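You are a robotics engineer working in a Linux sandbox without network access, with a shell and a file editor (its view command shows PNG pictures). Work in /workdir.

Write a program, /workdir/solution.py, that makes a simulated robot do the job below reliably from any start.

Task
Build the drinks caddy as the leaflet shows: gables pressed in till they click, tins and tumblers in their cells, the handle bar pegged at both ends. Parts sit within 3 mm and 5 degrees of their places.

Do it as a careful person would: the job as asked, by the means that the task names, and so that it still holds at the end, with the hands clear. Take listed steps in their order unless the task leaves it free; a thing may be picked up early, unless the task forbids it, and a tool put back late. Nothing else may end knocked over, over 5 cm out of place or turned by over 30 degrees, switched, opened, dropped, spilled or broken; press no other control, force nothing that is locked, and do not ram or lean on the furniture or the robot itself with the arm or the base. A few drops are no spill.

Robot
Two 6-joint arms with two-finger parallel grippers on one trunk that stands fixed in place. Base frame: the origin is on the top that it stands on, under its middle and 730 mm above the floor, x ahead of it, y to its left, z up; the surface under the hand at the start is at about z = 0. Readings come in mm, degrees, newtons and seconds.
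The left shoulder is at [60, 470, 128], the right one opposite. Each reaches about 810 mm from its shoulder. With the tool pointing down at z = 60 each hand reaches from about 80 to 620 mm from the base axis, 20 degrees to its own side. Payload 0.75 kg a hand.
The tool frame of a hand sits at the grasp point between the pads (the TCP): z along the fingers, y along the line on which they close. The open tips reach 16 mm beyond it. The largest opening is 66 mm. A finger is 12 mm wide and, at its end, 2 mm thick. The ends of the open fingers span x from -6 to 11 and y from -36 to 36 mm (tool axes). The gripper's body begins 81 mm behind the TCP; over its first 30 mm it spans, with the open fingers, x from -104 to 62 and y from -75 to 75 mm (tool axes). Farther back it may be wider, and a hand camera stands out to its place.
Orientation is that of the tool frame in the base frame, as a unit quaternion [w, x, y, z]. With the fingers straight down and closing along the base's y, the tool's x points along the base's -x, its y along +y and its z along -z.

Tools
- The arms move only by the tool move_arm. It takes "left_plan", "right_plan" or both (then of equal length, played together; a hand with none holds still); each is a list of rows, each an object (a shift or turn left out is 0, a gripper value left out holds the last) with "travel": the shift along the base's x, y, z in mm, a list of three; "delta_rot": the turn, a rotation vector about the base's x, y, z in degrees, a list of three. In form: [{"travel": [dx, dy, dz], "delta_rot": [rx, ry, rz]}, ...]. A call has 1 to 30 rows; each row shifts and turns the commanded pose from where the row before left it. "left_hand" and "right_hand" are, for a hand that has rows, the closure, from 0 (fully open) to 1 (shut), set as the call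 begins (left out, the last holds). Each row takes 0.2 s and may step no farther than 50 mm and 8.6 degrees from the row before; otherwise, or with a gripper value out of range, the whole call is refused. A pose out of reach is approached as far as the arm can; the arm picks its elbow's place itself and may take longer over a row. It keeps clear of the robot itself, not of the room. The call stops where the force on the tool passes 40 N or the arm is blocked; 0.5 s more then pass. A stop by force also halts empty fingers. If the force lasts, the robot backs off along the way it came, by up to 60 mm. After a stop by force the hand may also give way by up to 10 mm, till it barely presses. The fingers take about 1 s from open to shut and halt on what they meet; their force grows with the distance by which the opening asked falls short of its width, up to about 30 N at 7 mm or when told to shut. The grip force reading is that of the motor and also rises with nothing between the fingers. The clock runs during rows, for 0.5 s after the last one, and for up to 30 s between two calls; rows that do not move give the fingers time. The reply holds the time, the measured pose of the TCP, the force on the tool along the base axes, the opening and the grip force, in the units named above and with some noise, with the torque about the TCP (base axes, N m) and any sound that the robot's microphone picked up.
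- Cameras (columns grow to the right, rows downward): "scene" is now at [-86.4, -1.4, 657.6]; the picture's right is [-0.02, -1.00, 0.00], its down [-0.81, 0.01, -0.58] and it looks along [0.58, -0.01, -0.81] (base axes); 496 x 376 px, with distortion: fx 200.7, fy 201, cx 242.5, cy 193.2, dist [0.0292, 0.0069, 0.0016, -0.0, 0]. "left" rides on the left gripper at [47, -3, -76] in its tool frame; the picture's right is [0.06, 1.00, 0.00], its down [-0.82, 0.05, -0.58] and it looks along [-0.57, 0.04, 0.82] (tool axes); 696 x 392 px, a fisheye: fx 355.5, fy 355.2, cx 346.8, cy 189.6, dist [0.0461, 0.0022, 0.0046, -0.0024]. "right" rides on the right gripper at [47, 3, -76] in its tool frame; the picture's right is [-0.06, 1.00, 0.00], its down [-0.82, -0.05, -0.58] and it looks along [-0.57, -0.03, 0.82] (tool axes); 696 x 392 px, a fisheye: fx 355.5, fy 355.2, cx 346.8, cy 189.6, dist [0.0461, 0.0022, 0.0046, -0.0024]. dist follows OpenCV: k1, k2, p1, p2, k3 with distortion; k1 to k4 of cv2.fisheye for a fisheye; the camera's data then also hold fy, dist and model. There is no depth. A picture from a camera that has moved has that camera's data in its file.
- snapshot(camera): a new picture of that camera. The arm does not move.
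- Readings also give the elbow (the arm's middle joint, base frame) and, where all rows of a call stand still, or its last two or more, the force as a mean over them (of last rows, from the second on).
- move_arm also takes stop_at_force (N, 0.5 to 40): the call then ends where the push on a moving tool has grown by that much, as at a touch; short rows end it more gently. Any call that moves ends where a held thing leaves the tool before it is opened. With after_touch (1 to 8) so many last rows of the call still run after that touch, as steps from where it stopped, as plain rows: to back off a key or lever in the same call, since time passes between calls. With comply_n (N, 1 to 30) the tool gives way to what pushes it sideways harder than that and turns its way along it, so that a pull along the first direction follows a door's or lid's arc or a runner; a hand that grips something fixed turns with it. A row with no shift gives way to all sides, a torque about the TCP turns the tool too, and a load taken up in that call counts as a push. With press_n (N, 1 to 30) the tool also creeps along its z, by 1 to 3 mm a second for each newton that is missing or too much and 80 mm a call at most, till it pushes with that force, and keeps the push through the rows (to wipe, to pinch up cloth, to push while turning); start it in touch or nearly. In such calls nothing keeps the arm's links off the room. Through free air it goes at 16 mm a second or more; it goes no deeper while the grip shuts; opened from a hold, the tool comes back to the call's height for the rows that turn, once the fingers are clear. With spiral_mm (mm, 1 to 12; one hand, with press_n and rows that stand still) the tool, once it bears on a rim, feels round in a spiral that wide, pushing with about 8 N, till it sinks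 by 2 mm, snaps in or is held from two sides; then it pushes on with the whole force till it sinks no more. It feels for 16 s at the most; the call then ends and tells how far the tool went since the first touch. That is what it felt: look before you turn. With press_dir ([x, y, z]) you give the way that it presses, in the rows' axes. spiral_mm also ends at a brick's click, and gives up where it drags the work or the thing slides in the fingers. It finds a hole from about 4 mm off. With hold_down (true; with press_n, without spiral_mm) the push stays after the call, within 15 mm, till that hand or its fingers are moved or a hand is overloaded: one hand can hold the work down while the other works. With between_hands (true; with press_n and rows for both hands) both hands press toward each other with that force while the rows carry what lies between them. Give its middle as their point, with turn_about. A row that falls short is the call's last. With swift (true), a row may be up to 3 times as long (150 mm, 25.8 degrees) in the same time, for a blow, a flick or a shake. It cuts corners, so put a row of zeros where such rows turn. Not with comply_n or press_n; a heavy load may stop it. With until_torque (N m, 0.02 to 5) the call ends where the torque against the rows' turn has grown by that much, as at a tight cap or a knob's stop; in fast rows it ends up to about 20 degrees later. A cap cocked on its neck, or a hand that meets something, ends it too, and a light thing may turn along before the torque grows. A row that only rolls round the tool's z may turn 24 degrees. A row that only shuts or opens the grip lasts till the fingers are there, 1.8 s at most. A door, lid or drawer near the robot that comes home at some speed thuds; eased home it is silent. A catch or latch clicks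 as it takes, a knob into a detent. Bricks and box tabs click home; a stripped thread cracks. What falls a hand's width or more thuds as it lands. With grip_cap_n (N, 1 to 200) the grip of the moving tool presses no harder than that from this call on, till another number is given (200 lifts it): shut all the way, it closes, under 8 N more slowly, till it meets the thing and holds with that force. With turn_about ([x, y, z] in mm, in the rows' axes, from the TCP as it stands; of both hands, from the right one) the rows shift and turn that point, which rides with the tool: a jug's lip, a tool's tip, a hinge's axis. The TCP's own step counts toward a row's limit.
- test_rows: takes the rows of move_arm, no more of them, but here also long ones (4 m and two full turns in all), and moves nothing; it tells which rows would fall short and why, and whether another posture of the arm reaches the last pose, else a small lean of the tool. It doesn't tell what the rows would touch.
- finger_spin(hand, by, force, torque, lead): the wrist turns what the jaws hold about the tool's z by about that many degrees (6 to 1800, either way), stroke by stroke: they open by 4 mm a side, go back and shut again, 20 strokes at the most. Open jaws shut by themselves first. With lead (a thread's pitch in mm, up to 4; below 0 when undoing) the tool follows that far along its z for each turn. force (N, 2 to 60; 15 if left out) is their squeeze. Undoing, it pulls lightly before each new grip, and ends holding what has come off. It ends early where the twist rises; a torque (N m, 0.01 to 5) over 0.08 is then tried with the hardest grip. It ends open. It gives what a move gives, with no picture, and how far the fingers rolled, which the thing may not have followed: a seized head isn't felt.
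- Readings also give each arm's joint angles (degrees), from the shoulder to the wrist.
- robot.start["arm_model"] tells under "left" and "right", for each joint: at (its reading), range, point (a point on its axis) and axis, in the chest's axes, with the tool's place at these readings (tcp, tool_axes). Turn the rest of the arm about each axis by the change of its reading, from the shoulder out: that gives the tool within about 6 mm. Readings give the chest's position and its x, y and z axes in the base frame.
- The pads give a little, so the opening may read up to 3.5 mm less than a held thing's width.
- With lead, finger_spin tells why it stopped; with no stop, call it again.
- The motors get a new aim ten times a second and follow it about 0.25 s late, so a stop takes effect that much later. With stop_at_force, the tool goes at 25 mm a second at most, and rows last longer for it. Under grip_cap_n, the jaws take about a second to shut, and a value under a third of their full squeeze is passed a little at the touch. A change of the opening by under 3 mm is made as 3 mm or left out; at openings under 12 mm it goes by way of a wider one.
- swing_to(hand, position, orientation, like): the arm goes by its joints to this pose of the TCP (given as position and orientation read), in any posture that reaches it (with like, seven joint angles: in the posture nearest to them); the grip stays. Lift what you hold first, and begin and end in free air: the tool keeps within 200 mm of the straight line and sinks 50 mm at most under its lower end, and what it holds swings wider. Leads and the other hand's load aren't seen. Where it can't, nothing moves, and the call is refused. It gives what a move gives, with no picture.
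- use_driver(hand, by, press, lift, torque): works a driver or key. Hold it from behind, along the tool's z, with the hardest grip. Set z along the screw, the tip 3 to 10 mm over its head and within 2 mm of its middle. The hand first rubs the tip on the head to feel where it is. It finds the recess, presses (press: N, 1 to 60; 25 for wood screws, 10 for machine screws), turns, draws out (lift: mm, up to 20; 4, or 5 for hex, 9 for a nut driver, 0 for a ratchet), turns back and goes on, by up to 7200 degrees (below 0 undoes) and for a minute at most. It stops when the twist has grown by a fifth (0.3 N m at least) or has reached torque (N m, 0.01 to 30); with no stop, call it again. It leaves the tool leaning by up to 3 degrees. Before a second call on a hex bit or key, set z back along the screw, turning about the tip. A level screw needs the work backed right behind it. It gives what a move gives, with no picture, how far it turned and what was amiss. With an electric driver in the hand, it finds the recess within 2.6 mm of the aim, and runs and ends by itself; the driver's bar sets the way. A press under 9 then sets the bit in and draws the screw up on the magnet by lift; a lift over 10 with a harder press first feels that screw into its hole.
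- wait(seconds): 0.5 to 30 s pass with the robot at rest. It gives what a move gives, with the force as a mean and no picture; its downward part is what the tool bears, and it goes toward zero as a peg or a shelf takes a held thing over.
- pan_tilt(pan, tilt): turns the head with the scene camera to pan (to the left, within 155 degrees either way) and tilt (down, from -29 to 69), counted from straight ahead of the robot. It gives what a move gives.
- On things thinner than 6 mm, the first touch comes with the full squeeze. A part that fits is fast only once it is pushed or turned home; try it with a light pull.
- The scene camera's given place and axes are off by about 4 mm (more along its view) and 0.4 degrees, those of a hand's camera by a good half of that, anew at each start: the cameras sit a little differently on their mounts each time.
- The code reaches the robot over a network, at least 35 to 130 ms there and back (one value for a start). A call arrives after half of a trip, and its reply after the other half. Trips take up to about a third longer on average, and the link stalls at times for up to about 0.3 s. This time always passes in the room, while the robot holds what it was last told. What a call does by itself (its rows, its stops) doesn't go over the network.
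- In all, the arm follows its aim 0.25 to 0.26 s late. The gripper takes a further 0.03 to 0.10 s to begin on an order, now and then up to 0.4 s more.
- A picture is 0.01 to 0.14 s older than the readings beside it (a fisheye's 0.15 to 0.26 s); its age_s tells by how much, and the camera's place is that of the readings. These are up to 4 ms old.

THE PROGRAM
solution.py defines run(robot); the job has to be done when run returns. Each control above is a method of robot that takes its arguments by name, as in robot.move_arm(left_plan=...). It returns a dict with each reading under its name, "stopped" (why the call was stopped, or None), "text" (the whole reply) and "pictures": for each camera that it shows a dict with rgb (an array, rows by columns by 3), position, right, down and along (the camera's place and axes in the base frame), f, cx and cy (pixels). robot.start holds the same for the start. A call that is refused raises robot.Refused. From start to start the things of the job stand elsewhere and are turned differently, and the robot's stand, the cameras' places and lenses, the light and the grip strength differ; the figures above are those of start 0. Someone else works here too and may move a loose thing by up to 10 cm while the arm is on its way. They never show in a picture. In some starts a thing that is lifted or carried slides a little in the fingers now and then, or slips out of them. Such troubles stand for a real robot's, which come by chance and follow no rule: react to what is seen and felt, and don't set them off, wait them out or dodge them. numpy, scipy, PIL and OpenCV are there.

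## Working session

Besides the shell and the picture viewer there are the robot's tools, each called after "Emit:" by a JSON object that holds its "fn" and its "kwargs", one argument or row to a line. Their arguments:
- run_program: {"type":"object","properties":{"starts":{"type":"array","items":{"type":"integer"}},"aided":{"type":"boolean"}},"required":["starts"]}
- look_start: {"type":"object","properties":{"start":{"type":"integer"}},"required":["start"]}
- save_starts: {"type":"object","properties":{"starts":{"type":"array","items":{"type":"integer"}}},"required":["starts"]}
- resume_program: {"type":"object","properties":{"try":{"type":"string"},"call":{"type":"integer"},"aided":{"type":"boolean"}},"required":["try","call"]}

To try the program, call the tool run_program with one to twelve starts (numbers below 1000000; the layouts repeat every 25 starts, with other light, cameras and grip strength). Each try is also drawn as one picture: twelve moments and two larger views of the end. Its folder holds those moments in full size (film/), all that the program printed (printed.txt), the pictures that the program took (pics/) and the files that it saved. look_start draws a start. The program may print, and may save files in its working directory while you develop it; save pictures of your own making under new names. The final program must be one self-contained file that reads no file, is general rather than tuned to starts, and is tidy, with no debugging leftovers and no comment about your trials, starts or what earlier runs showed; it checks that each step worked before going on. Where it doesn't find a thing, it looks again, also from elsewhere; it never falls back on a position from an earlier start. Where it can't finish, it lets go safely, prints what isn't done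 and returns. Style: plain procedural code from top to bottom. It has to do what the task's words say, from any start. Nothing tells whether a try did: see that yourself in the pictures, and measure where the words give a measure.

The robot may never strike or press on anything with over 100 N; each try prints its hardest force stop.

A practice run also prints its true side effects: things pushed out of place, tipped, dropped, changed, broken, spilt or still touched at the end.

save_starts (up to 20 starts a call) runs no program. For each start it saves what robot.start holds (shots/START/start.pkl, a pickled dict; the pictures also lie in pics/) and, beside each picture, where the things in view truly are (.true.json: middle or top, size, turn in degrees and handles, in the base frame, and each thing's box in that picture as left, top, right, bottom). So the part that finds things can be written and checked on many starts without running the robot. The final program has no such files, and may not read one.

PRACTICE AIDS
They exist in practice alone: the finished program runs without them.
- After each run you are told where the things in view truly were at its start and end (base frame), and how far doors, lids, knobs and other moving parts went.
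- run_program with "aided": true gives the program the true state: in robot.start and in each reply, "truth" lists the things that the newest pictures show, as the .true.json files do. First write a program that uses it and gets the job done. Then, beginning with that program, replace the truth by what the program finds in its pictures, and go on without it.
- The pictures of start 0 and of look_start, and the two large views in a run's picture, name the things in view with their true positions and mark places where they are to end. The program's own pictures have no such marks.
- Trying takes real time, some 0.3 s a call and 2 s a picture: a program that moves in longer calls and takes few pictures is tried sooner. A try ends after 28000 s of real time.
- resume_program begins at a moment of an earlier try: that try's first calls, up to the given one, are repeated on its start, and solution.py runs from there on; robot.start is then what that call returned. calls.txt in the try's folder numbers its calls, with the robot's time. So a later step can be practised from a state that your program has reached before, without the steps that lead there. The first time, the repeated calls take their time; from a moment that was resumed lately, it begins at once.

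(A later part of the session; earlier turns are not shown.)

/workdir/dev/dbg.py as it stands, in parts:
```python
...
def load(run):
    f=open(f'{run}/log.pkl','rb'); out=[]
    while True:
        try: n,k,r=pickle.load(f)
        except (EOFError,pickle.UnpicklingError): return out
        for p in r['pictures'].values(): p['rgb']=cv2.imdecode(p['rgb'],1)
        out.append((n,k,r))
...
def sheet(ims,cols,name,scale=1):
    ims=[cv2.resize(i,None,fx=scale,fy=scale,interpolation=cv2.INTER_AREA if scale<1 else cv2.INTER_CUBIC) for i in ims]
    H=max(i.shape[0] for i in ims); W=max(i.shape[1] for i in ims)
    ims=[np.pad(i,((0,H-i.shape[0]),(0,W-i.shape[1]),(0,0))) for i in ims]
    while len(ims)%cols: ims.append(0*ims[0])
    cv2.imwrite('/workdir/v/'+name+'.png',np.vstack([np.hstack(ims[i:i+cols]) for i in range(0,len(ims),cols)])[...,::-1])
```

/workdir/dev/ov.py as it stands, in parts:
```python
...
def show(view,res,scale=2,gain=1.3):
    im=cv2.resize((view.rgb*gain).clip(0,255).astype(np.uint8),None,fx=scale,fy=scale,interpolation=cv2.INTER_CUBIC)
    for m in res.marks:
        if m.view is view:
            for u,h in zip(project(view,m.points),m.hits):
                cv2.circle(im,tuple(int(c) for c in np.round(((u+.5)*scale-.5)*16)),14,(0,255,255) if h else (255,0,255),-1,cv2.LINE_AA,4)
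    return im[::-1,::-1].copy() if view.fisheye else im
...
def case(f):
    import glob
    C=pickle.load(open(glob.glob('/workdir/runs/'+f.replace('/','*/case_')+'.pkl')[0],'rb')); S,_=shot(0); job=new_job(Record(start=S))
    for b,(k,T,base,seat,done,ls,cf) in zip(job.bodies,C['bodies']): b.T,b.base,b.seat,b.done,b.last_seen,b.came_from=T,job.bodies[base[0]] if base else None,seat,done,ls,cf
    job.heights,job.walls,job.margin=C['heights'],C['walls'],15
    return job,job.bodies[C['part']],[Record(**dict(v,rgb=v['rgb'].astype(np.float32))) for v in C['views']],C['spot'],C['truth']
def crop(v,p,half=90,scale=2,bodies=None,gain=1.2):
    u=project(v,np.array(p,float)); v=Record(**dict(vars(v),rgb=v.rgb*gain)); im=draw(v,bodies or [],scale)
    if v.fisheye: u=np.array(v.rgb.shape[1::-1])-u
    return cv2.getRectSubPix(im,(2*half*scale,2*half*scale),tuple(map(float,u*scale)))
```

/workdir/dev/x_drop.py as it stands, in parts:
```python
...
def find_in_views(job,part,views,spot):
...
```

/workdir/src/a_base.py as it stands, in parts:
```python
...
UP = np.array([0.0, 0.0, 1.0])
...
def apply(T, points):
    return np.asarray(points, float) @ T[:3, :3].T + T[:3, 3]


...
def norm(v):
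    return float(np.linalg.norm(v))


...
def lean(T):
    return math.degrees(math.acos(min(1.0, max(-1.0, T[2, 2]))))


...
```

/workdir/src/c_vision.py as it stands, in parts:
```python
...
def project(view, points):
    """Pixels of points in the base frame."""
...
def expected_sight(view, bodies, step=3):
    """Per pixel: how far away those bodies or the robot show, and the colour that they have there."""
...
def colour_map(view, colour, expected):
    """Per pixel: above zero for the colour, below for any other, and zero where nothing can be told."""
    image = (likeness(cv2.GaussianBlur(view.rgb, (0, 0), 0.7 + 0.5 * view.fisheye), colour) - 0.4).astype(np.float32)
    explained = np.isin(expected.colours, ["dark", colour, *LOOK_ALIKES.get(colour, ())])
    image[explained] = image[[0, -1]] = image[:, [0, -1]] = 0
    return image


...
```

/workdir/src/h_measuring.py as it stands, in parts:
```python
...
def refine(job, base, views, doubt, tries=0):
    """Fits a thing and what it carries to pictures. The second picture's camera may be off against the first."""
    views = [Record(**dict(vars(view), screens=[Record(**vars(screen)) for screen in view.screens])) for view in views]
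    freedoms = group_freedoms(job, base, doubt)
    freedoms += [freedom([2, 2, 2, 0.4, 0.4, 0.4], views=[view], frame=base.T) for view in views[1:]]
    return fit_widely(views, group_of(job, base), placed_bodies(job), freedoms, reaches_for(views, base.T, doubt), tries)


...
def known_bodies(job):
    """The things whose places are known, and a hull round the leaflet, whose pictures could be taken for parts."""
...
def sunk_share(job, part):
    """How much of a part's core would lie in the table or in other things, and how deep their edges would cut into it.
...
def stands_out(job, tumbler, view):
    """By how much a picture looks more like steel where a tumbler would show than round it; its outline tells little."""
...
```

```bash
cd /workdir && cat > /tmp/t11.py <<'E'
import sys,glob; sys.path.insert(0,'/workdir/dev')
import ov; from ov import *
_t=ov.try_pose; LOG=[]
def tp(job,part,views,T,d):
    r=_t(job,part,views,T,d); pts=apply(r.T,part.shape.marks)
    LOG.append((float(round(r.score,2)),[round(float(stands_out(job,part,v)),2) for v in views],apply(r.T,42*UP).round().astype(int).tolist(),(r.T[:3,2]).round(2).tolist(),'low',round(pts[:,2].min()),'sunk',round(sunk_share(job,part),2))); return r
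ov.try_pose=tp
for c in sys.argv[1:]:
    job,part,views,spot,truth=case(c); LOG.clear()
    r=find_in_views(job,part,views,spot); LOG.sort(key=lambda x:-x[0])
    print(c,spot.round(),truth)
    for l in LOG[:5]: print('   ',l)
E
python /tmp/t11.py 054_start197/541 054_start197/564 054_start197/578 054_start198/897 054_start198/966 054_start198/980; sed -n '/^def hunt(/,/^def hunt_fallen/p' src/c_vision.py; sed -n '/^def evolve/,/^def softened/p' src/c_vision.py
```

```text
054_start197/541 [254. -83. 217.] [('steel tumbler', [274.0, -188.0, 38.0], 94.0, 60), ('steel tumbler', [559.0, -337.0, 42.0], -177.0, 0), ('steel tumbler', [408.0, -399.0, 42.0], -15.0, 0)]
    (0.72, [0.42, 0.55], [261, -175, 73], [-0.25, -0.63, 0.74], 'low', 27, 'sunk', np.float64(0.0))
    (0.68, [0.49, 0.59], [276, -184, 26], [-0.19, 0.98, 0.06], 'low', 1, 'sunk', np.float64(0.06))
    (0.63, [0.44, 0.5], [261, -173, 74], [0.07, -0.99, -0.11], 'low', 43, 'sunk', np.float64(0.0))
    (0.52, [0.47, 0.41], [261, -158, 69], [-0.04, 0.98, -0.2], 'low', 34, 'sunk', np.float64(0.13))
    (0.36, [0.36, 0.46], [266, -175, 73], [-0.69, 0.7, 0.17], 'low', 44, 'sunk', np.float64(0.0))
054_start197/564 [ 226. -164.   49.] [('steel tumbler', [288.0, -169.0, 31.0], 121.0, 74), ('steel tumbler', [559.0, -337.0, 42.0], -177.0, 0), ('steel tumbler', [408.0, -399.0, 42.0], -15.0, 0)]
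    (0.49, [0.44, 0.28], [275, -166, 25], [-0.44, -0.9, 0.06], 'low', 1, 'sunk', np.float64(0.04))
    (0.44, [0.42, 0.39], [283, -191, 42], [0.0, -0.0, 1.0], 'low', 0, 'sunk', np.float64(0.15))
    (0.4, [0.46, 0.25], [269, -178, 82], [-0.02, 0.91, -0.42], 'low', 40, 'sunk', np.float64(0.0))
    (0.33, [0.46, 0.14], [257, -190, 102], [-0.56, 0.37, 0.74], 'low', 56, 'sunk', np.float64(0.0))
    (0.32, [0.51, 0.16], [266, -196, 89], [0.69, -0.54, -0.49], 'low', 46, 'sunk', np.float64(0.0))
054_start197/578 [ 216. -188.   25.] [('steel tumbler', [288.0, -169.0, 31.0], 121.0, 74), ('steel tumbler', [559.0, -337.0, 42.0], -177.0, 0), ('steel tumbler', [408.0, -399.0, 42.0], -15.0, 0)]
    (0.91, [0.49, 0.59], [290, -168, 26], [-0.01, -1.0, 0.06], 'low', 1, 'sunk', np.float64(0.04))
    (0.9, [0.49, 0.5], [274, -174, 63], [0.02, 0.94, -0.34], 'low', 24, 'sunk', np.float64(0.0))
    (0.83, [0.51, 0.5], [276, -175, 58], [-0.06, -0.97, 0.22], 'low', 27, 'sunk', np.float64(0.0))
    (0.68, [0.5, 0.46], [271, -181, 72], [-0.34, 0.7, 0.63], 'low', 28, 'sunk', np.float64(0.0))
    (0.62, [0.39, 0.5], [261, -175, 70], [0.41, -0.71, -0.57], 'low', 24, 'sunk', np.float64(0.0))
054_start198/897 [ 398. -207.   88.] [('steel tumbler', [390.0, -59.0, 24.0], -136.0, 86), ('steel tumbler', [524.0, -237.0, 42.0], 59.0, 0), ('steel tumbler', [265.0, -48.0, 54.0], 116.0, 0)]
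    (0.52, [0.43, 0.64], [523, -119, 48], [-0.91, 0.04, -0.4], 'low', 6, 'sunk', np.float64(0.24))
    (0.26, [0.37, 0.58], [524, -129, 42], [-0.0, -0.0, 1.0], 'low', 0, 'sunk', np.float64(0.29))
    (0.08, [0.18, 0.45], [489, -106, 74], [-0.19, -0.92, 0.35], 'low', 39, 'sunk', np.float64(0.0))
    (0.03, [0.27, 0.51], [502, -106, 43], [0.42, 0.46, -0.78], 'low', -6, 'sunk', np.float64(0.02))
    (-0.02, [0.25, 0.45], [493, -114, 89], [0.59, -0.3, -0.76], 'low', 40, 'sunk', np.float64(0.0))
054_start198/966 [522. -75.  58.] [('steel tumbler', [376.0, -92.0, 24.0], 66.0, 86), ('steel tumbler', [315.0, -6.0, 54.0], 100.0, 0), ('steel tumbler', [267.0, -51.0, 54.0], 114.0, 0)]
    (0.11, [0.33, 0.33], [524, -123, 42], [-0.0, 0.0, 1.0], 'low', 0, 'sunk', np.float64(0.3))
    (-0.06, [0.3, 0.22], [516, -93, 33], [0.01, -1.0, -0.06], 'low', 3, 'sunk', np.float64(0.36))
    (-0.13, [0.29, 0.2], [518, -95, 26], [0.33, 0.8, -0.49], 'low', -17, 'sunk', np.float64(0.43))
    (-0.15, [0.22, 0.16], [515, -93, 34], [-0.03, 0.94, 0.33], 'low', -1, 'sunk', np.float64(0.29))
    (-0.18, [0.26, 0.22], [519, -96, 24], [0.1, 0.99, 0.06], 'low', 0, 'sunk', np.float64(0.49))
054_start198/980 [370. -82.  25.] [('steel tumbler', [376.0, -92.0, 24.0], 66.0, 86), ('steel tumbler', [315.0, -6.0, 54.0], 100.0, 0), ('steel tumbler', [267.0, -51.0, 54.0], 114.0, 0)]
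    (0.34, [0.42, 0.37], [355, -67, 25], [-0.64, 0.76, 0.06], 'low', 1, 'sunk', np.float64(0.0))
    (0.12, [0.29, 0.21], [355, -83, 43], [0.0, 0.0, 1.0], 'low', 1, 'sunk', np.float64(0.0))
    (0.11, [0.3, 0.29], [344, -55, 74], [-0.27, 0.87, 0.4], 'low', 37, 'sunk', np.float64(0.0))
    (0.01, [0.23, 0.42], [337, -42, 95], [0.48, -0.62, -0.61], 'low', 48, 'sunk', np.float64(0.11))
    (0.0, [0.33, 0.25], [345, -60, 72], [0.28, -0.8, -0.52], 'low', 28, 'sunk', np.float64(0.0))
def hunt(views, parts, low, high, known=(), count=1):
    """Poses on the table, best first and with their merits, at which a group of parts would explain the pictures.

    The parts are bodies posed in the group's frame; low and high bound the space that is searched."""
    def merits(poses, blur):
        return np.mean([agreement(view, softened(view, image, poses[0, :3, 3], blur), sight.depth, marks, poses,
                                  max(2.5, norm(poses[0, :3, 3] - view.T[:3, 3]) / view.focus[0], blur))
                        for marks, images in layers for view, image, sight in zip(views, images, sights)], axis=0)

    random, sights, layers = np.random.default_rng(1), [expected_sight(view, list(known)) for view in views], []
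    for colour in dict.fromkeys(part.shape.colour for part in parts):
        marks = np.hstack([[apply(part.T, part.shape.marks)]
                           + [way @ part.T[:3, :3].T for way in (part.shape.along, part.shape.one, part.shape.two)]
                           for part in parts if part.shape.colour == colour])
        layers.append((marks[:, random.permutation(marks.shape[1])[:130]],
                       [colour_map(view, colour, sight) for view, sight in zip(views, sights)]))
    seeds = likely_spots(views, layers[0][1], low, high, random)
    return evolve(layers[0][0][0], seeds, merits, np.array([1, 1, 0, 0, 0, 1]), count, random) if len(seeds) else []


def hunt_fallen(views, shape, low, high, known, count):
def evolve(points, seeds, merits, free, count, random):
    """The best poses, with their merits, that come of laying a thing's points on seeds and varying the better poses."""
    middle, size, radii = points.mean(0), norm(np.ptp(points, axis=0)), np.sqrt(points.var(0).sum() - points.var(0))
    lever, tumbles = 0.35 * size * (size > 200), free.all()
    poses = np.tile(np.eye(4), ((4000 if size > 200 else 1200) * (1 + 2 * tumbles), 1, 1))
    poses[:, :3, :3] = Rotation.from_rotvec(random.uniform(-math.pi, math.pi, (len(poses), 3)) * free[3:]).as_matrix()
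    anchors = np.einsum("nij,nj->ni", poses[:, :3, :3], random.choice(points, len(poses)))
    poses[:, :3, 3] = (random.choice(seeds, len(poses)) - anchors) * free[:3]
    scores = merits(poses, size / 30)
    for stride, kept in zip(np.geomspace(0.1, 0.008, 9 + 9 * tumbles), (60, 50, 40, 30, 24, 18, 14, *[12] * 11)):
        poses = poses[apart(poses, scores, size * (stride if count == 1 else 0.3), lever)[:kept]].repeat(16, 0)
        ranks = np.arange(len(poses))[:, None] % 16
        steps = random.normal(size=(len(poses), 6)) * free * stride * size * (ranks > 0)
        flips = Rotation.from_rotvec(math.pi * tumbles * (ranks == [1, 2, 3]))
        R = poses[:, :3, :3] @ (flips * Rotation.from_rotvec(0.75 * steps[:, 3:] / radii)).as_matrix()
        poses[:, :3, 3] += steps[:, :3] + (poses[:, :3, :3] - R) @ middle
        poses[:, :3, :3] = R
        scores = merits(poses, size * stride / 3)
    return [(poses[i], scores[i]) for i in apart(poses, scores, size / 3, lever)[:count]]


def softened(view, image, spot, blur):
```

```bash
cd /workdir && cat > /tmp/t12.py <<'E'
import sys; sys.path.insert(0,'/workdir/dev')
import ov; from ov import *
ims=[]
for c in sys.argv[1:]:
    job,part,views,spot,truth=case(c)
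    p=min(truth,key=lambda t:norm(np.array(t[1][:2])-spot[:2]))[1]
    for v in views:
        ims.append(crop(v,p,110,1,[]))
        sight=expected_sight(v,known_bodies(job)); m=colour_map(v,'steel',sight)
        ims.append(crop(Record(**dict(vars(v),rgb=np.dstack([m]*3)*100+100)),p,110,1,[],1))
sheet(ims,4,'t10')
E
python /tmp/t12.py 054_start197/541 054_start197/564 054_start198/980 054_start198/984; sed -n '/^def likeness/,/^def table_gains/p' src/c_vision.py;  sed -n '/^def colour_map/,/^def likely_spots/p' src/c_vision.py
```

```text
def likeness(rgb, colour):
    """From 0 to 1: how well pixels agree with a material."""
    if colour == "black":
        return 1 / (1 + (rgb[..., 1] / 50) ** 4)
    if colour == "dark steel":
        return likeness(rgb, "steel") / (1 + (rgb[..., 1] / 95) ** 6)
    if colour == "steel":
        tolerance = 0.06 + 0.16 / (1 + (rgb[..., 1:2] / 60) ** 8)
        return 1 / (1 + ((((hue_of(rgb) - (-0.02, 0.03)) / tolerance) ** 2).sum(-1) / 4) ** 2)
    usual = np.array(HUES[colour])
    size, way = norm(usual), unit(usual)
    miss = hue_of(rgb) - usual
    along = miss @ way
    spread = (along / np.where(along > 0, 0.4 * size, 0.24 * size)) ** 2
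    spread += (miss @ [-way[1], way[0]] / (0.04 + 0.07 * size)) ** 2
    if colour == "peg":
        spread += (np.minimum(0, miss @ [1, 0.35]) / 0.033) ** 2 + (30 / (rgb[..., 1] + 1)) ** 4
    return 1 / (1 + (spread / 4) ** 2)


def table_gains(view, bodies):
def colour_map(view, colour, expected):
    """Per pixel: above zero for the colour, below for any other, and zero where nothing can be told."""
    image = (likeness(cv2.GaussianBlur(view.rgb, (0, 0), 0.7 + 0.5 * view.fisheye), colour) - 0.4).astype(np.float32)
    explained = np.isin(expected.colours, ["dark", colour, *LOOK_ALIKES.get(colour, ())])
    image[explained] = image[[0, -1]] = image[:, [0, -1]] = 0
    return image


def agreement(view, image, depth, marks, poses, width):
    """For each pose: how well marks have their colour on the inside and, on the outline, not on the outside."""
    points, along, one, two = (np.einsum("nij,mj->nmi", poses[:, :3, :3], part) for part in marks)
    points = points + poses[:, None, :3, 3]
    sight = points - view.T[:3, 3]
    across = np.cross(sight, along)
    across = unit(across * np.sign((across * (one + two)).sum(-1, keepdims=True)))
    outline = (one * sight).sum(-1) * (two * sight).sum(-1) < 0
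    inside = project(view, points - np.where(outline[..., None], across * width, (one + two) * 1.5))
    shown = np.linalg.norm(sight, axis=-1) < sample(depth, inside) + 8
    inner, outer = sample(image, inside) * shown, sample(image, project(view, points + across * width)) * shown
    return inner.mean(1) - 0.7 * (outer * outline).sum(1) / (outline.sum(1) + 2)


def likely_spots(views, images, low, high, random):
```

View /workdir/v/t10.png

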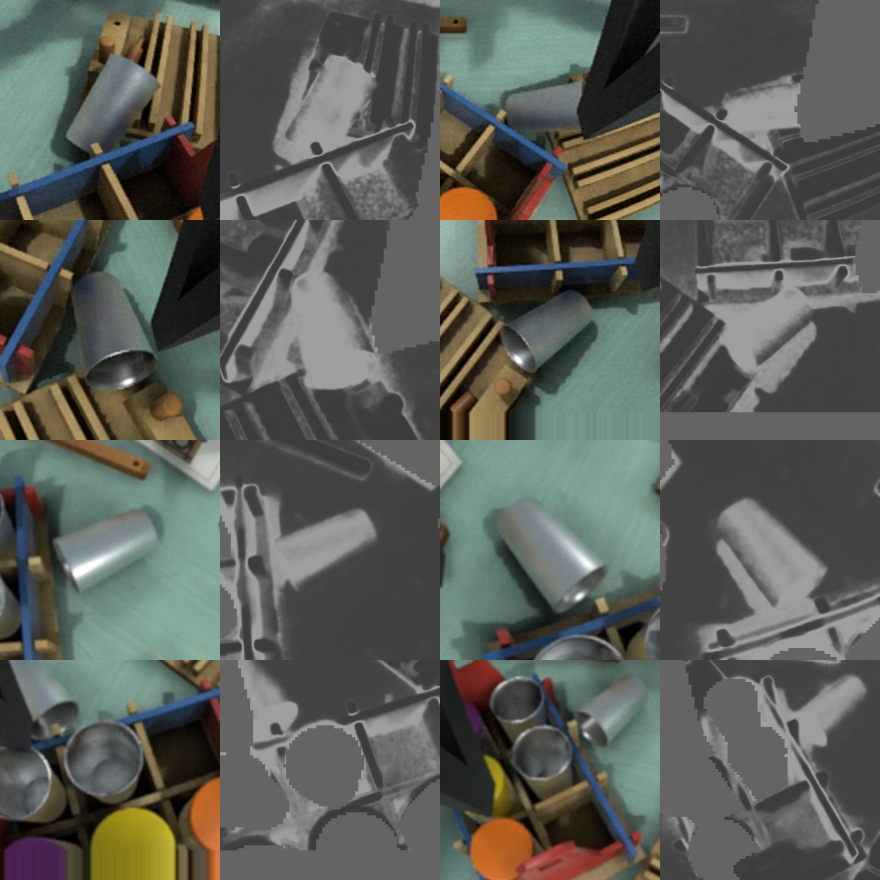

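```bash
cd /workdir && cat > dev/tumb.py <<'E'
import sys,glob; sys.path.insert(0,'/workdir/dev')
import ov; from ov import *
_t=ov.try_pose; LOG=[]
def tp(job,part,views,T,d):
    r=_t(job,part,views,T,d); LOG.append((float(round(r.score,2)),apply(r.T,42*UP).round().astype(int).tolist(),round(lean(r.T)))); return r
ov.try_pose=tp
k,n=(int(a) for a in sys.argv[1:3]) if len(sys.argv)>2 else (0,1); i=-1
for f in sorted(glob.glob('runs/0[456]*/case_*.pkl')):
    C=pickle.load(open(f,'rb'))
    if C['bodies'][C['part']][0]!='tumbler' or not C['truth']: continue
    known=[apply(b[1],42*UP) for b in C['bodies'] if b[0]=='tumbler' and b[1] is not None]
    tr=[t for t in C['truth'] if all(norm(k_-t[1])>20 for k_ in known) and norm(C['spot'][:2]-t[1][:2])<110]
    name=f[5:].replace('/case_','/')[:-4]
    if not tr and name[-7:] not in('159/601','159/628','159/636','157/984','198/897','198/966'): continue
    i+=1
    if i%n!=k: continue
    job,part,views,spot,truth=case(name); LOG.clear()
    r=find_in_views(job,part,views,spot); LOG.sort(key=lambda x:-x[0])
    near=[x for x in LOG if tr and norm(np.array(x[1])-tr[0][1])<12]
    d=round(norm(np.array(LOG[0][1])-tr[0][1])) if tr and LOG else None
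    ok='ok  ' if (r and tr and d<10 and abs(LOG[0][2]-tr[0][3])<12) or (not r and not tr) else 'BAD ' if r else 'miss'
    print(name[-8:].strip('t'),ok,[list(map(int,t[1]))+[t[3]] for t in tr],'best',LOG[:1],d,'near',near[:1] if ok!='ok  ' else '',flush=True)
E
cat > tumb <<'E'
#!/bin/bash
cd /workdir; export OMP_NUM_THREADS=1
python dev/tumb.py 0 2 > /tmp/tu0.txt 2>&1 & python dev/tumb.py 1 2 > /tmp/tu1.txt 2>&1; wait; sort /tmp/tu0.txt /tmp/tu1.txt
E
chmod +x tumb; time ./tumb
```

```text
152/564 ok   [[542, -381, 24, 86]] best [(0.59, [541, -381, 25], 87)] 1 near 
152/579 ok   [[542, -381, 24, 86]] best [(0.92, [540, -381, 25], 85)] 2 near 
152/596 ok   [[367, -97, 24, 86]] best [(0.55, [365, -98, 26], 87)] 3 near 
152/688 ok   [[367, -93, 24, 86]] best [(1.06, [366, -93, 22], 86)] 2 near 
155/516 ok   [[533, -470, 24, 86]] best [(1.15, [535, -472, 23], 87)] 3 near 
157/838 ok   [[449, -339, 42, 0]] best [(1.42, [448, -337, 42], 1)] 2 near 
157/891 miss [[594, -247, 26, 84]] best [(0.34, [565, -248, 61], 56)] 45 near []
157/978 miss [[594, -247, 26, 84]] best [(0.41, [555, -198, 41], 0)] 64 near []
157/984 ok   [] best [(0.22, [447, -713, 174], 50)] None near 
159/583 BAD  [[473, 78, 24, 86]] best [(0.58, [470, 89, 25], 87)] 11 near [(0.58, [470, 89, 25], 87)]
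159/601 ok   [] best [(0.3, [310, 166, 48], 114)] None near 
159/628 ok   [] best [(0.07, [245, 94, 52], 0)] None near 
159/636 ok   [] best [(0.29, [404, 88, 76], 34)] None near 
159/652 ok   [[426, -128, 42, 0]] best [(1.24, [427, -121, 43], 1)] 7 near 
159/705 BAD  [[377, -250, 24, 86]] best [(0.52, [380, -243, 36], 105)] 14 near [(0.25, [387, -250, 26], 87)]
159/720 ok   [[377, -250, 24, 86]] best [(0.53, [377, -254, 26], 87)] 4 near 
159/724 ok   [[377, -250, 24, 86]] best [(0.61, [377, -245, 25], 87)] 5 near 
159/755 ok   [[473, 78, 24, 86]] best [(0.7, [468, 81, 27], 87)] 7 near 
159/773 ok   [[377, -250, 24, 86]] best [(0.52, [377, -255, 25], 87)] 5 near 
190/696 BAD  [[646, -353, 24, 86]] best [(0.67, [641, -349, 35], 90)] 13 near [(0.4, [644, -351, 35], 135)]
192/537 BAD  [[487, -123, 42, 0]] best [(0.58, [512, -124, 42], 0)] 25 near []
193/545 BAD  [[663, -382, 24, 86]] best [(0.74, [675, -379, 27], 87)] 13 near []
197/541 BAD  [[274, -188, 38, 60]] best [(0.72, [261, -175, 73], 43)] 40 near []
197/564 miss [[288, -169, 31, 74]] best [(0.49, [275, -166, 25], 87)] 15 near []
197/578 BAD  [[288, -169, 31, 74]] best [(0.91, [290, -168, 26], 87)] 5 near [(0.91, [290, -168, 26], 87)]
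197/584 miss [[288, -169, 31, 74]] best [(0.33, [301, -171, 94], 47)] 64 near []
198/897 BAD  [] best [(0.52, [523, -119, 48], 114)] None near []
198/966 ok   [] best [(0.11, [524, -123, 42], 0)] None near 
198/980 miss [[376, -92, 24, 86]] best [(0.34, [355, -67, 25], 87)] 33 near []
198/984 ok   [[376, -92, 24, 86]] best [(0.76, [374, -88, 24], 87)] 4 near 
real	1m16.582s
user	2m25.038s
sys	0m5.650s
```

```bash
cd /workdir && sed -n '/^def visible_marks/,/^def expected_sight/p' src/c_vision.py
```

```text
def visible_marks(view, body, scene):
    """The body's edge marks that should show in a picture, and what should lie on their two sides."""
    shape, R, eye = body.shape, body.T[:3, :3], view.T[:3, 3]
    points = apply(body.T, shape.marks)
    distance = np.linalg.norm(points - eye, axis=1)
    sight = (points - eye) / distance[:, None]
    one, two = shape.one @ R.T, shape.two @ R.T
    front_one, front_two = (one * sight).sum(1) < 0, (two * sight).sum(1) < 0
    across = np.cross(sight, shape.along @ R.T)
    pixels = project(view, points)
    outline_only = ((one * two).sum(1) > 0.9) | (shape.colour == "steel")
    keep = np.where(outline_only, front_one != front_two, front_one | front_two)
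    keep &= in_picture(view, pixels, 4) & (np.linalg.norm(across, axis=1) > 0.25) & (sight @ view.T[:3, 2] > 0.3)
    keep = np.flatnonzero(keep)
    keep = keep[np.unique(pixels[keep] // 3, axis=0, return_index=True)[1]]
    if len(keep) < 3:
        return None
    points, distance, sight, across = points[keep], distance[keep], sight[keep], unit(across[keep])
    across *= np.sign((across * (one + two)[keep]).sum(1))[:, None]
    aside = across * 1.2 / view.focus[0]
    reach, met, normals = cast(scene, eye, unit(np.vstack([sight - aside, sight + aside])))
    reach, met, normals = reach.reshape(2, -1), met.reshape(2, -1), normals.reshape(2, -1, 3)
    colours = np.array([other.shape.colour for other in scene] + ["table"])[met]
    flush = (colours[0] == colours[1]) & ((normals[0] * normals[1]).sum(1) > 0.95) & (np.abs(reach[0] - reach[1]) < 4)
    keep = (met[0] == [other is body for other in scene].index(True)) & ~flush
    keep &= (reach.min(0) > distance - 3 - 0.03 * distance) & ((colours[1] != "dark") | (reach[1] > distance + 5))
    if keep.sum() < 3:
        return None
    return Record(view=view, body=body, points=points[keep], across=across[keep] * distance[keep, None] / view.focus[0],
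                  along=np.cross(sight, across)[keep] * distance[keep, None] / view.focus[0],
                  same=(colours[0] == colours[1])[keep], lit=(normals[0, :, 2] - normals[1, :, 2])[keep])


def find_edges(marks, reach):
    """Adds to each mark the three likeliest edges on a line across it: offsets in pixels, and weights."""
    view, colour = marks.view, marks.body.shape.colour
    pixels = project(view, marks.points)
    tangent = unit(project(view, marks.points + marks.along) - pixels)
    marks.normal = tangent[:, ::-1] * [1, -1]
    marks.normal *= np.sign((marks.normal * (project(view, marks.points + marks.across) - pixels)).sum(1))[:, None]
    offsets = np.arange(-reach - 3, reach + 3.1, 0.5)
    lines = pixels[:, None] + marks.normal[:, None] * offsets[:, None]
    rgb = np.mean([sample(view.rgb, lines + k * tangent[:, None]) for k in (-1.2, 0, 1.2)], axis=0)
    slope = np.linalg.norm(ndimage.gaussian_filter1d(rgb, 1.3, axis=1, order=1), axis=2)
    before, here, after = slope[:, 4:-6], slope[:, 5:-5], slope[:, 6:-4]
    inner, outer = rgb[:, 1:-9], rgb[:, 9:-1]
    contrast = here / (12 + (inner + outer).mean(2) / 2)
    weights = ((here > before) & (here >= after)) * contrast ** 2 / (contrast ** 2 + 0.04 ** 2)
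    brighter = np.tanh(5 * np.log((inner.sum(2) + 20) / (outer.sum(2) + 20)))
    shading = 0.5 + 0.5 * brighter * np.tanh(3 * marks.lit + 0.6)[:, None]
    own = likeness(rgb, colour)
    inside = own[:, 1:-9]
    if colour in GLOSSY:
        inside = np.maximum(GLOSSY[colour], 0.7 * ndimage.maximum_filter1d(inside, 7, origin=3) + 0.3 * inside)
        if lean(marks.body.T) > 45:  # a lying tin's labels reach its outline
            inside = np.maximum(inside, 0.5 * likeness(rgb, "steel")[:, 1:-9])
    elif colour == "peg":
        shaded = likeness(rgb, "wood")
        inside = np.maximum(inside, 0.7 * shaded[:, 1:-9] * (1 - shaded[:, 9:-1]))
    weights *= (0.03 + inside) * np.where(marks.same[:, None], shading, 1 - (0.7 if colour == "steel" else 0.9) * own[:, 9:-1])
    weights *= in_picture(view, lines[:, 5:-5], 2)
    best = np.argsort(-weights, axis=1)[:, :3]
    fine = offsets[5:-5] + (0.25 * (before - after) / np.minimum(before - 2 * here + after, -1e-6)).clip(-0.3, 0.3)
    marks.offsets, marks.weights = np.take_along_axis(fine, best, 1), np.take_along_axis(weights, best, 1)
    return marks


def edge_slopes(marks, freedoms):
    """How many pixels each mark moves across its edge for each usual error of the freedoms."""
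    pixels = project(marks.view, marks.points)
    pull = np.stack([((project(marks.view, marks.points + 0.1 * axis) - pixels) * marks.normal).sum(1) * 10
                     for axis in np.eye(3)], 1)
    blocks = []
    for free in freedoms:
        R, sign = free.frame[:3, :3], among(marks.body, free.bodies) - among(marks.view, free.views)
        lever = np.radians(np.cross(marks.points - free.frame[:3, 3], pull))
        blocks.append(sign * np.hstack([pull @ R, lever @ R]) * free.spread)
    return np.hstack(blocks)


def best_step(slopes, offsets, weights, so_far, reach):
    """The errors that lay most marks on edges, and the information on them."""
    def shares(x, blur):
        miss = offsets - (x @ slopes.T)[..., None]
        return weights * np.exp(-0.5 * (miss / blur) ** 2)

    def merit(x, blur):
        return 0.3 * np.log(0.1 + shares(x, blur).sum(-1)).sum(-1) - 0.5 * ((x + so_far) ** 2).sum(-1)

    def climb(x, blurs):
        for blur in blurs:
            share = shares(x, blur)
            share /= 0.1 + share.sum(1, keepdims=True)
            scale = 0.3 / blur ** 2
            information = scale * (slopes.T * share.sum(1)) @ slopes + np.eye(len(x))
            x = np.linalg.solve(information, scale * slopes.T @ (share * offsets).sum(1) - so_far)
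        return x, information

    blurs = list(np.geomspace(max(reach / 4, 1), 0.6, 7)) + [0.6] * 2
    starts = [np.zeros(len(so_far))]
    if reach > 5:
        ways = np.linalg.svd(slopes, full_matrices=False)
        spans = np.minimum(1.3, 0.45 * reach * math.sqrt(len(slopes)) / (ways.S[:4] + 1e-9))
        tries = np.random.default_rng(0).normal(size=(400, len(spans))) * spans @ ways.Vh[:4]
        starts += list(tries[np.argsort(-merit(tries, blurs[0]))[:8]])
    return max((climb(x, blurs) for x in starts), key=lambda found: merit(found[0], 0.8))


def riders(free):
    return free.bodies + free.views + [screen for view in free.views for screen in view.screens]


def displace(free, errors):
    change = free.frame @ twist(errors * free.spread) @ inverse(free.frame)
    for thing in riders(free):
        thing.T = change @ thing.T
    free.frame = change @ free.frame


def fit(views, bodies, scene, freedoms, reaches, start=np.zeros(6)):
    """Moves bodies and cameras, within the freedoms, till the edges agree with the pictures.

    It begins with some errors in the first freedom."""
    freedoms = [Record(**vars(free)) for free in freedoms]
    so_far, information, found = np.pad(start, (0, 6 * len(freedoms) - 6)), np.eye(6 * len(freedoms)), []
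    displace(freedoms[0], start)
    for reach in reaches:
        found = [visible_marks(view, body, scene + view.screens) for view in views for body in bodies]
        found = [find_edges(marks, reach) for marks in found if marks]
        if not found:
            break
        for marks in found:
            marks.slopes = edge_slopes(marks, freedoms)
        step, information = best_step(*(np.vstack([getattr(marks, name) for marks in found])
                                        for name in ("slopes", "offsets", "weights")), so_far, reach)
        so_far += step
        for marks in found:
            marks.hits = ((np.abs(marks.offsets - (marks.slopes @ step)[:, None]) < 1.1) & (marks.weights > 0.15)).any(1)
        for free, errors in zip(freedoms, step.reshape(-1, 6)):
            displace(free, errors)
    return Record(marks=found, information=information, errors=so_far.reshape(-1, 6))


def support(result, *bodies):
    """The share of some bodies' expected edges that the pictures showed."""
    hits = [marks.hits for marks in result.marks if among(marks.body, bodies)]
    return sum(hit.sum() for hit in hits) / (sum(len(hit) for hit in hits) + 5)


def firmness(result, bodies):
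    """The support of just those edges that hold the first freedom in its worst direction."""
    shown, expected = np.zeros((6, 6)), np.zeros((6, 6))
    for marks in result.marks:
        if among(marks.body, bodies):
            slopes = marks.slopes[:, :6]
            shown += slopes[marks.hits].T @ slopes[marks.hits]
            expected += slopes.T @ slopes
    slack = (1e-3 * np.trace(expected) + 1e-9) * np.eye(6)
    return np.linalg.eigvals(np.linalg.solve(expected + slack, shown + slack * support(result, *bodies))).real.min()


def fit_widely(views, bodies, scene, freedoms, reaches, tries=10):
    """The best of some fits, each begun with what the first freedom moves somewhere else; a firm one is the last."""
    things, judged = [thing for free in freedoms for thing in riders(free)], freedoms[0].bodies
    starts, results = [thing.T for thing in things], []
    for errors in np.vstack([np.zeros(6), 2 * np.random.default_rng(5).normal(size=(tries, 6))]):
        for thing, T in zip(things, starts):
            thing.T = T
        result = fit(views, bodies, scene, freedoms, reaches, errors * (freedoms[0].spread > 1.2))
        result.firmness, result.poses = firmness(result, judged), [thing.T for thing in things]
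        results.append(result)
        if result.firmness > FIRM:
            break
    best = max(results, key=lambda result: support(result, *judged) + 0.5 * result.firmness
               + 0.03 * (result is results[0]) - 0.003 * norm(result.errors[0]) ** 2)
    for thing, T in zip(things, best.poses):
        thing.T = T
    return best


# ---------------------------------------------------------------- searching by colour

def expected_sight(view, bodies, step=3):
```

```bash
cd /workdir && cat > /tmp/t13.py <<'E'
import sys; sys.path.insert(0,'/workdir/dev')
import ov; from ov import *
_t=ov.try_pose; LOG=[]
def tp(job,part,views,T,d):
    r=_t(job,part,views,T,d); LOG.append(r); return r
ov.try_pose=tp
ims=[]
for c in sys.argv[1:]:
    job,part,views,spot,truth=case(c); LOG.clear()
    find_in_views(job,part,views,spot); part.T=max(LOG,key=lambda r:r.score).T
    res=refine(job,part,views,2)
    p=min(truth,key=lambda t:norm(np.array(t[1][:2])-spot[:2]))[1]
    for v in {id(m.view):m.view for m in res.marks}.values():
        im=show(v,res,2); u=np.array(v.rgb.shape[1::-1])-project(v,np.array(p,float))
        ims.append(cv2.getRectSubPix(im,(300,300),tuple(map(float,u*2))))
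sheet(ims,4,'t10')
E
python /tmp/t13.py 054_start198/980 051_start159/583 054_start193/545 054_start190/696 054_start192/537 051_start159/705 2>&1 | tail -3; ls -d runs/*start159
```

```text
    C=pickle.load(open(glob.glob('/workdir/runs/'+f.replace('/','*/case_')+'.pkl')[0],'rb')); S,_=shot(0); job=new_job(Record(start=S))
                       ~~~~~~~~~~~~~~~~~~~~~~~~~~~~~~~~~~~~~~~~~~~~~~~~~~~~~~~~~~~^^^
IndexError: list index out of range
runs/050_start159
```

```bash
cd /workdir && python /tmp/t13.py 054_start198/980 050_start159/583 054_start193/545 054_start190/696 054_start192/537 050_start159/705 2>&1 | tail -3
```

```text
(no output)
```

View /workdir/v/t10.png

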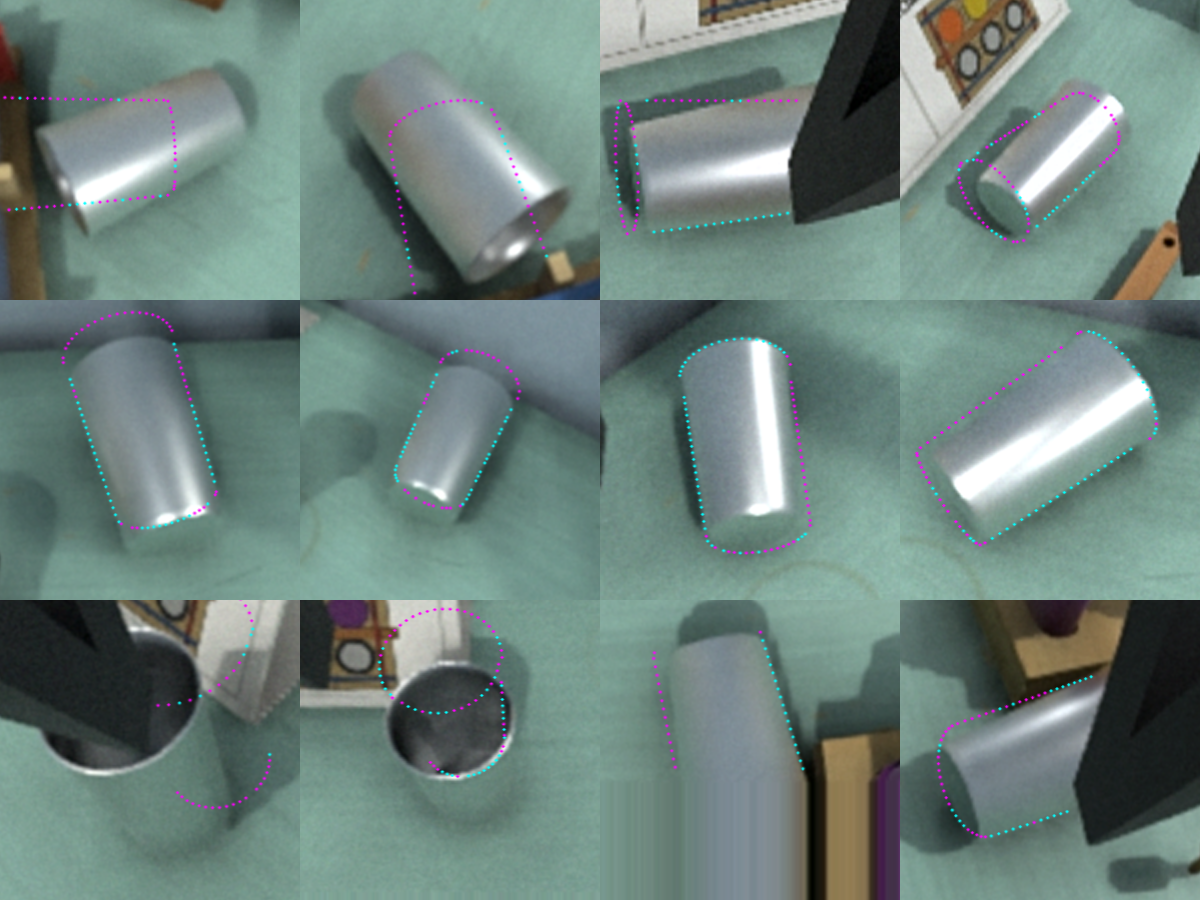

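```bash
cd /workdir && grep -n "LOOK_ALIKES\|GLOSSY =\|dark steel\|shape.colour" src/*.py | cut -c1-170; cat dev/ed.py
```

```text
src/b_shapes.py:29:def make_shape(colour, pieces, spacing=5.0):
src/b_shapes.py:111:MOUTH = make_shape("dark steel", [round_piece((25.5, 83.5), (25.5, 84))])
src/c_vision.py:60:LOOK_ALIKES = {"wood": ("brown", "peg"), "brown": ("wood", "peg", "orange"), "peg": ("brown", "orange"),
src/c_vision.py:61:               "steel": ("orange", "yellow", "purple"), "dark steel": ("steel", "orange", "yellow", "purple")}
src/c_vision.py:62:GLOSSY = {"steel": 0.6, "orange": 0, "yellow": 0, "purple": 0}  # their rims mirror; so much counts with any colour
src/c_vision.py:69:    if colour == "dark steel":
src/c_vision.py:128:    outline_only = ((one * two).sum(1) > 0.9) | (shape.colour == "steel")
src/c_vision.py:140:    colours = np.array([other.shape.colour for other in scene] + ["table"])[met]
src/c_vision.py:153:    view, colour = marks.view, marks.body.shape.colour
src/c_vision.py:305:    colours = np.array([body.shape.colour for body in bodies + view.screens] + ["table"])[met]
src/c_vision.py:314:    explained = np.isin(expected.colours, ["dark", colour, *LOOK_ALIKES.get(colour, ())])
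src/c_vision.py:375:    for colour in dict.fromkeys(part.shape.colour for part in parts):
src/c_vision.py:378:                           for part in parts if part.shape.colour == colour])
src/c_vision.py:401:    images = [colour_map(view, shape.colour, sight) for view, sight in zip(views, sights)]
src/d_motion.py:269:            wary = 12 if body.shape.colour == "dark" else 0
src/f_finding.py:62:             for part in sorted(group, key=lambda part: part.shape.colour == "wood")]
src/f_finding.py:82:            if merit > (0.1 if body.shape.colour == "wood" else 0.37) and (body.kind != "tumbler" or mirrors_table(view, T)):
src/h_measuring.py:295:    image = colour_map(view, part.shape.colour, expected_sight(view, known_bodies(job)))
src/h_measuring.py:349:    eye, usual = apply(inverse(T), view.T[:3, 3]), np.array(HUES[tin.shape.colour])
def sub(f,a,b,n=1):
    f=[x for x in __import__('os').listdir('/workdir/src') if x.startswith(f)][0]
    s=open('/workdir/src/'+f).read(); assert s.count(a)>=1,(f,a); open('/workdir/src/'+f,'w').write(s.replace(a,b) if n==0 else s.replace(a,b,n))
def cut(f,a,b,new):
    """replace from marker a up to (not including) marker b"""
    f=[x for x in __import__('os').listdir('/workdir/src') if x.startswith(f)][0]
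    s=open('/workdir/src/'+f).read(); i=s.index(a); j=len(s) if b is None else s.index(b,i+1); open('/workdir/src/'+f,'w').write(s[:i]+new+s[j:])
```

```bash
cd /workdir && sed -n '100,125p' src/b_shapes.py; sed -n '40,113p' src/f_finding.py; sed -n '/^def likely_spots/,/^def evolve/p' src/c_vision.py
```

```text
    "bar": make_shape("brown", bar_pieces()),
    "peg": make_shape("peg", [round_piece((8, 0), (8, 23), (7.8, 24), (7.2, 25), (6.2, 25.7), (5, 26), sides=16),
                              round_piece((1.5, -26), (2.6, -23), (3, -19), (3, 0), sides=16)], 2.0),
    "orange tin": make_shape("orange", TIN),
    "lemon tin": make_shape("yellow", TIN),
    "berry tin": make_shape("purple", TIN),
    "tumbler": make_shape("steel", [round_piece((22, 0), (25.9, 76))] + TUMBLER_RIM, 3.5),
    "plate rack": make_shape("wood", [box(-60, 60, -82.5, 82.5, 0, 10)] + cheeks(110, PLATE_SLOTS), 8.0),
    "rail rack": make_shape("wood", [box(-90, 90, -105, 65, 0, 10), box(-50, 50, 37.5, 62.5, 10, 40)]
                            + cheeks(170, RAIL_SLOTS), 8.0),
}
MOUTH = make_shape("dark steel", [round_piece((25.5, 83.5), (25.5, 84))])
LIDS = {kind: make_shape(SHAPES[kind].colour, [round_piece((26.5, 64), (26.5, 88))])
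        for kind in ("orange tin", "lemon tin", "berry tin")}
TELLING = dict(LIDS, tumbler=MOUTH)
FINGER_SECTIONS = np.array([(-29, 30, 4, 25, -70), (-29, 30, 4, 25, -52), (-16, 17, 0, 15, -22), (-2.5, 9, 0, 2.5, 16.5)])
FINGER = np.vstack([box(*section, section[-1])[::2] for section in FINGER_SECTIONS])
FINGERS = [make_shape("dark", [FINGER * [1, side, 1]], 0) for side in (-1, 1)]
FINGERTIP = np.vstack([box(-1.56, 8.36, -0.07, 1.77, 15.6, 15.6), box(-11.6, 13.85, 2.72, 13.88, -12, -12)])[::2]
FINGERTIPS = [make_shape("black", [FINGERTIP * [1, side, 1]], 1.0) for side in (-1, 1)]
PALM = make_shape("dark", [box(-32, 32, -77, 77, -118, -68), box(30, 64, -14, 14, -92, -70),
                           box(-106, -30, -24, 24, -138, -82), box(-38, 38, -38, 38, -200, -118)], 12.0)


def new_body(kind, T=None, shape=None):
    return Record(kind=kind, shape=shape or SHAPES[kind], T=T)

def put_group(job, body, T):
    """Sets a body to a pose; what it carries goes with it."""
    for part in group_of(job, body)[1:]:
        part.T = T @ part.seat
    body.T = T


def misses_near(job, kind, T):
    """How often a thing that was taken for a part of a kind has come to nothing about there."""
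    return sum(other == kind and norm(T[:2, 3] - spot) < 25 for other, spot in job.empty_spots)


def distrust(job, body):
    job.empty_spots += [(body.kind, body.T[:2, 3])] * (body.kind in SEATS)
    lose(job, body)


def candidates(job, body, views, low, high, count=1):
    """Poses and merits at which a loose thing, standing as it should, may be."""
    group = group_of(job, body)
    parts = [new_body(part.kind, rest_pose(body) @ (np.eye(4) if part is body else part.seat), TELLING.get(part.kind))
             for part in sorted(group, key=lambda part: part.shape.colour == "wood")]
    heights = apply(parts[0].T, parts[0].shape.corners)[:, 2]
    known = [other for other in placed_bodies(job) if not among(other, group)]
    found = hunt(views, parts, [*low[:2], heights.min()], [*high[:2], heights.max()], known, count=count)
    return [(T @ rest_pose(body), merit) for T, merit in found if not misses_near(job, body.kind, T)]


def mirrors_table(view, T):
    """Whether the side of a tumbler at that pose has the table's colour, as polished steel has."""
    side = T[:3, 3] + 20 * unit((view.T[:3, 3] - T[:3, 3]) * [1, 1, 0]) + np.arange(0, 50, 8)[:, None] * UP
    return likeness(sample(view.rgb, project(view, side)), "table").mean() > 0.5


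def find_standing(job, body, views, low, high):
    """Looks in one picture after another for a loose thing that stands as it should; tells whether it was found."""
    group, best = group_of(job, body), (0.65, [None] * len(job.bodies))
    for view in views:
        for T, merit in candidates(job, body, [view], low, high, count=4 if body.kind in LIDS else 8):
            if body is job.floor and body.last_seen is not None and norm(gap(T, body.last_seen)[3:]) > 90:
                T = T @ pose(R=rz(180))
            if merit > (0.1 if body.shape.colour == "wood" else 0.37) and (body.kind != "tumbler" or mirrors_table(view, T)):
                put_group(job, body, T)
                score = merit + support(refine(job, body, [view], 5), *group)
                best = max(best, (score, [part.T for part in group]), key=lambda item: item[0])
        if best[0] > 0.85:
            break
    for part, T in zip(group, best[1]):
        part.T = T
    return body.T is not None


def scene_view(job, pan, tilt=58):
    take_reading(job, job.robot.pan_tilt(pan=pan, tilt=tilt))
    take_reading(job, job.robot.wait(seconds=0.5))
    return look(job, "scene")


def survey(job):
    """Looks with the head camera for what stands on the table and is not yet known; returns the pictures.

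    The caddy, and a rack with parts in it, are also looked for from the hands."""
    for arm in job.arms.values():
        park(job, arm)
    views = [scene_view(job, pan) for pan in (40, -40, 0)][::-1]
    for body in job.bodies:
        if body.T is None and body.base is None and body.kind in STANDING:
            find_standing(job, body, views, *SEARCHED[body.kind in LIDS])
    for body, y in itertools.product([job.floor] + [rack for rack in job.racks if group_of(job, rack)[1:]], (0, 250, -250)):
        if body.T is None:
            with contextlib.suppress(NoWay):
                find_standing(job, body, [look_down(job, np.array([240.0, y, 0]), (400, 450))], *SEARCHED[0])
    return views
def likely_spots(views, images, low, high, random):
    """Random points of a space at which the pictures show a colour."""
    spots = random.uniform(low, high, (300, 200, 3))
    votes = np.array([sample(image, project(view, spots)) for view, image in zip(views, images)])
    return spots[(votes.min(0) > -0.1) & (votes.sum(0) > 0.15 * min(2, len(views)))]


def evolve(points, seeds, merits, free, count, random):
```

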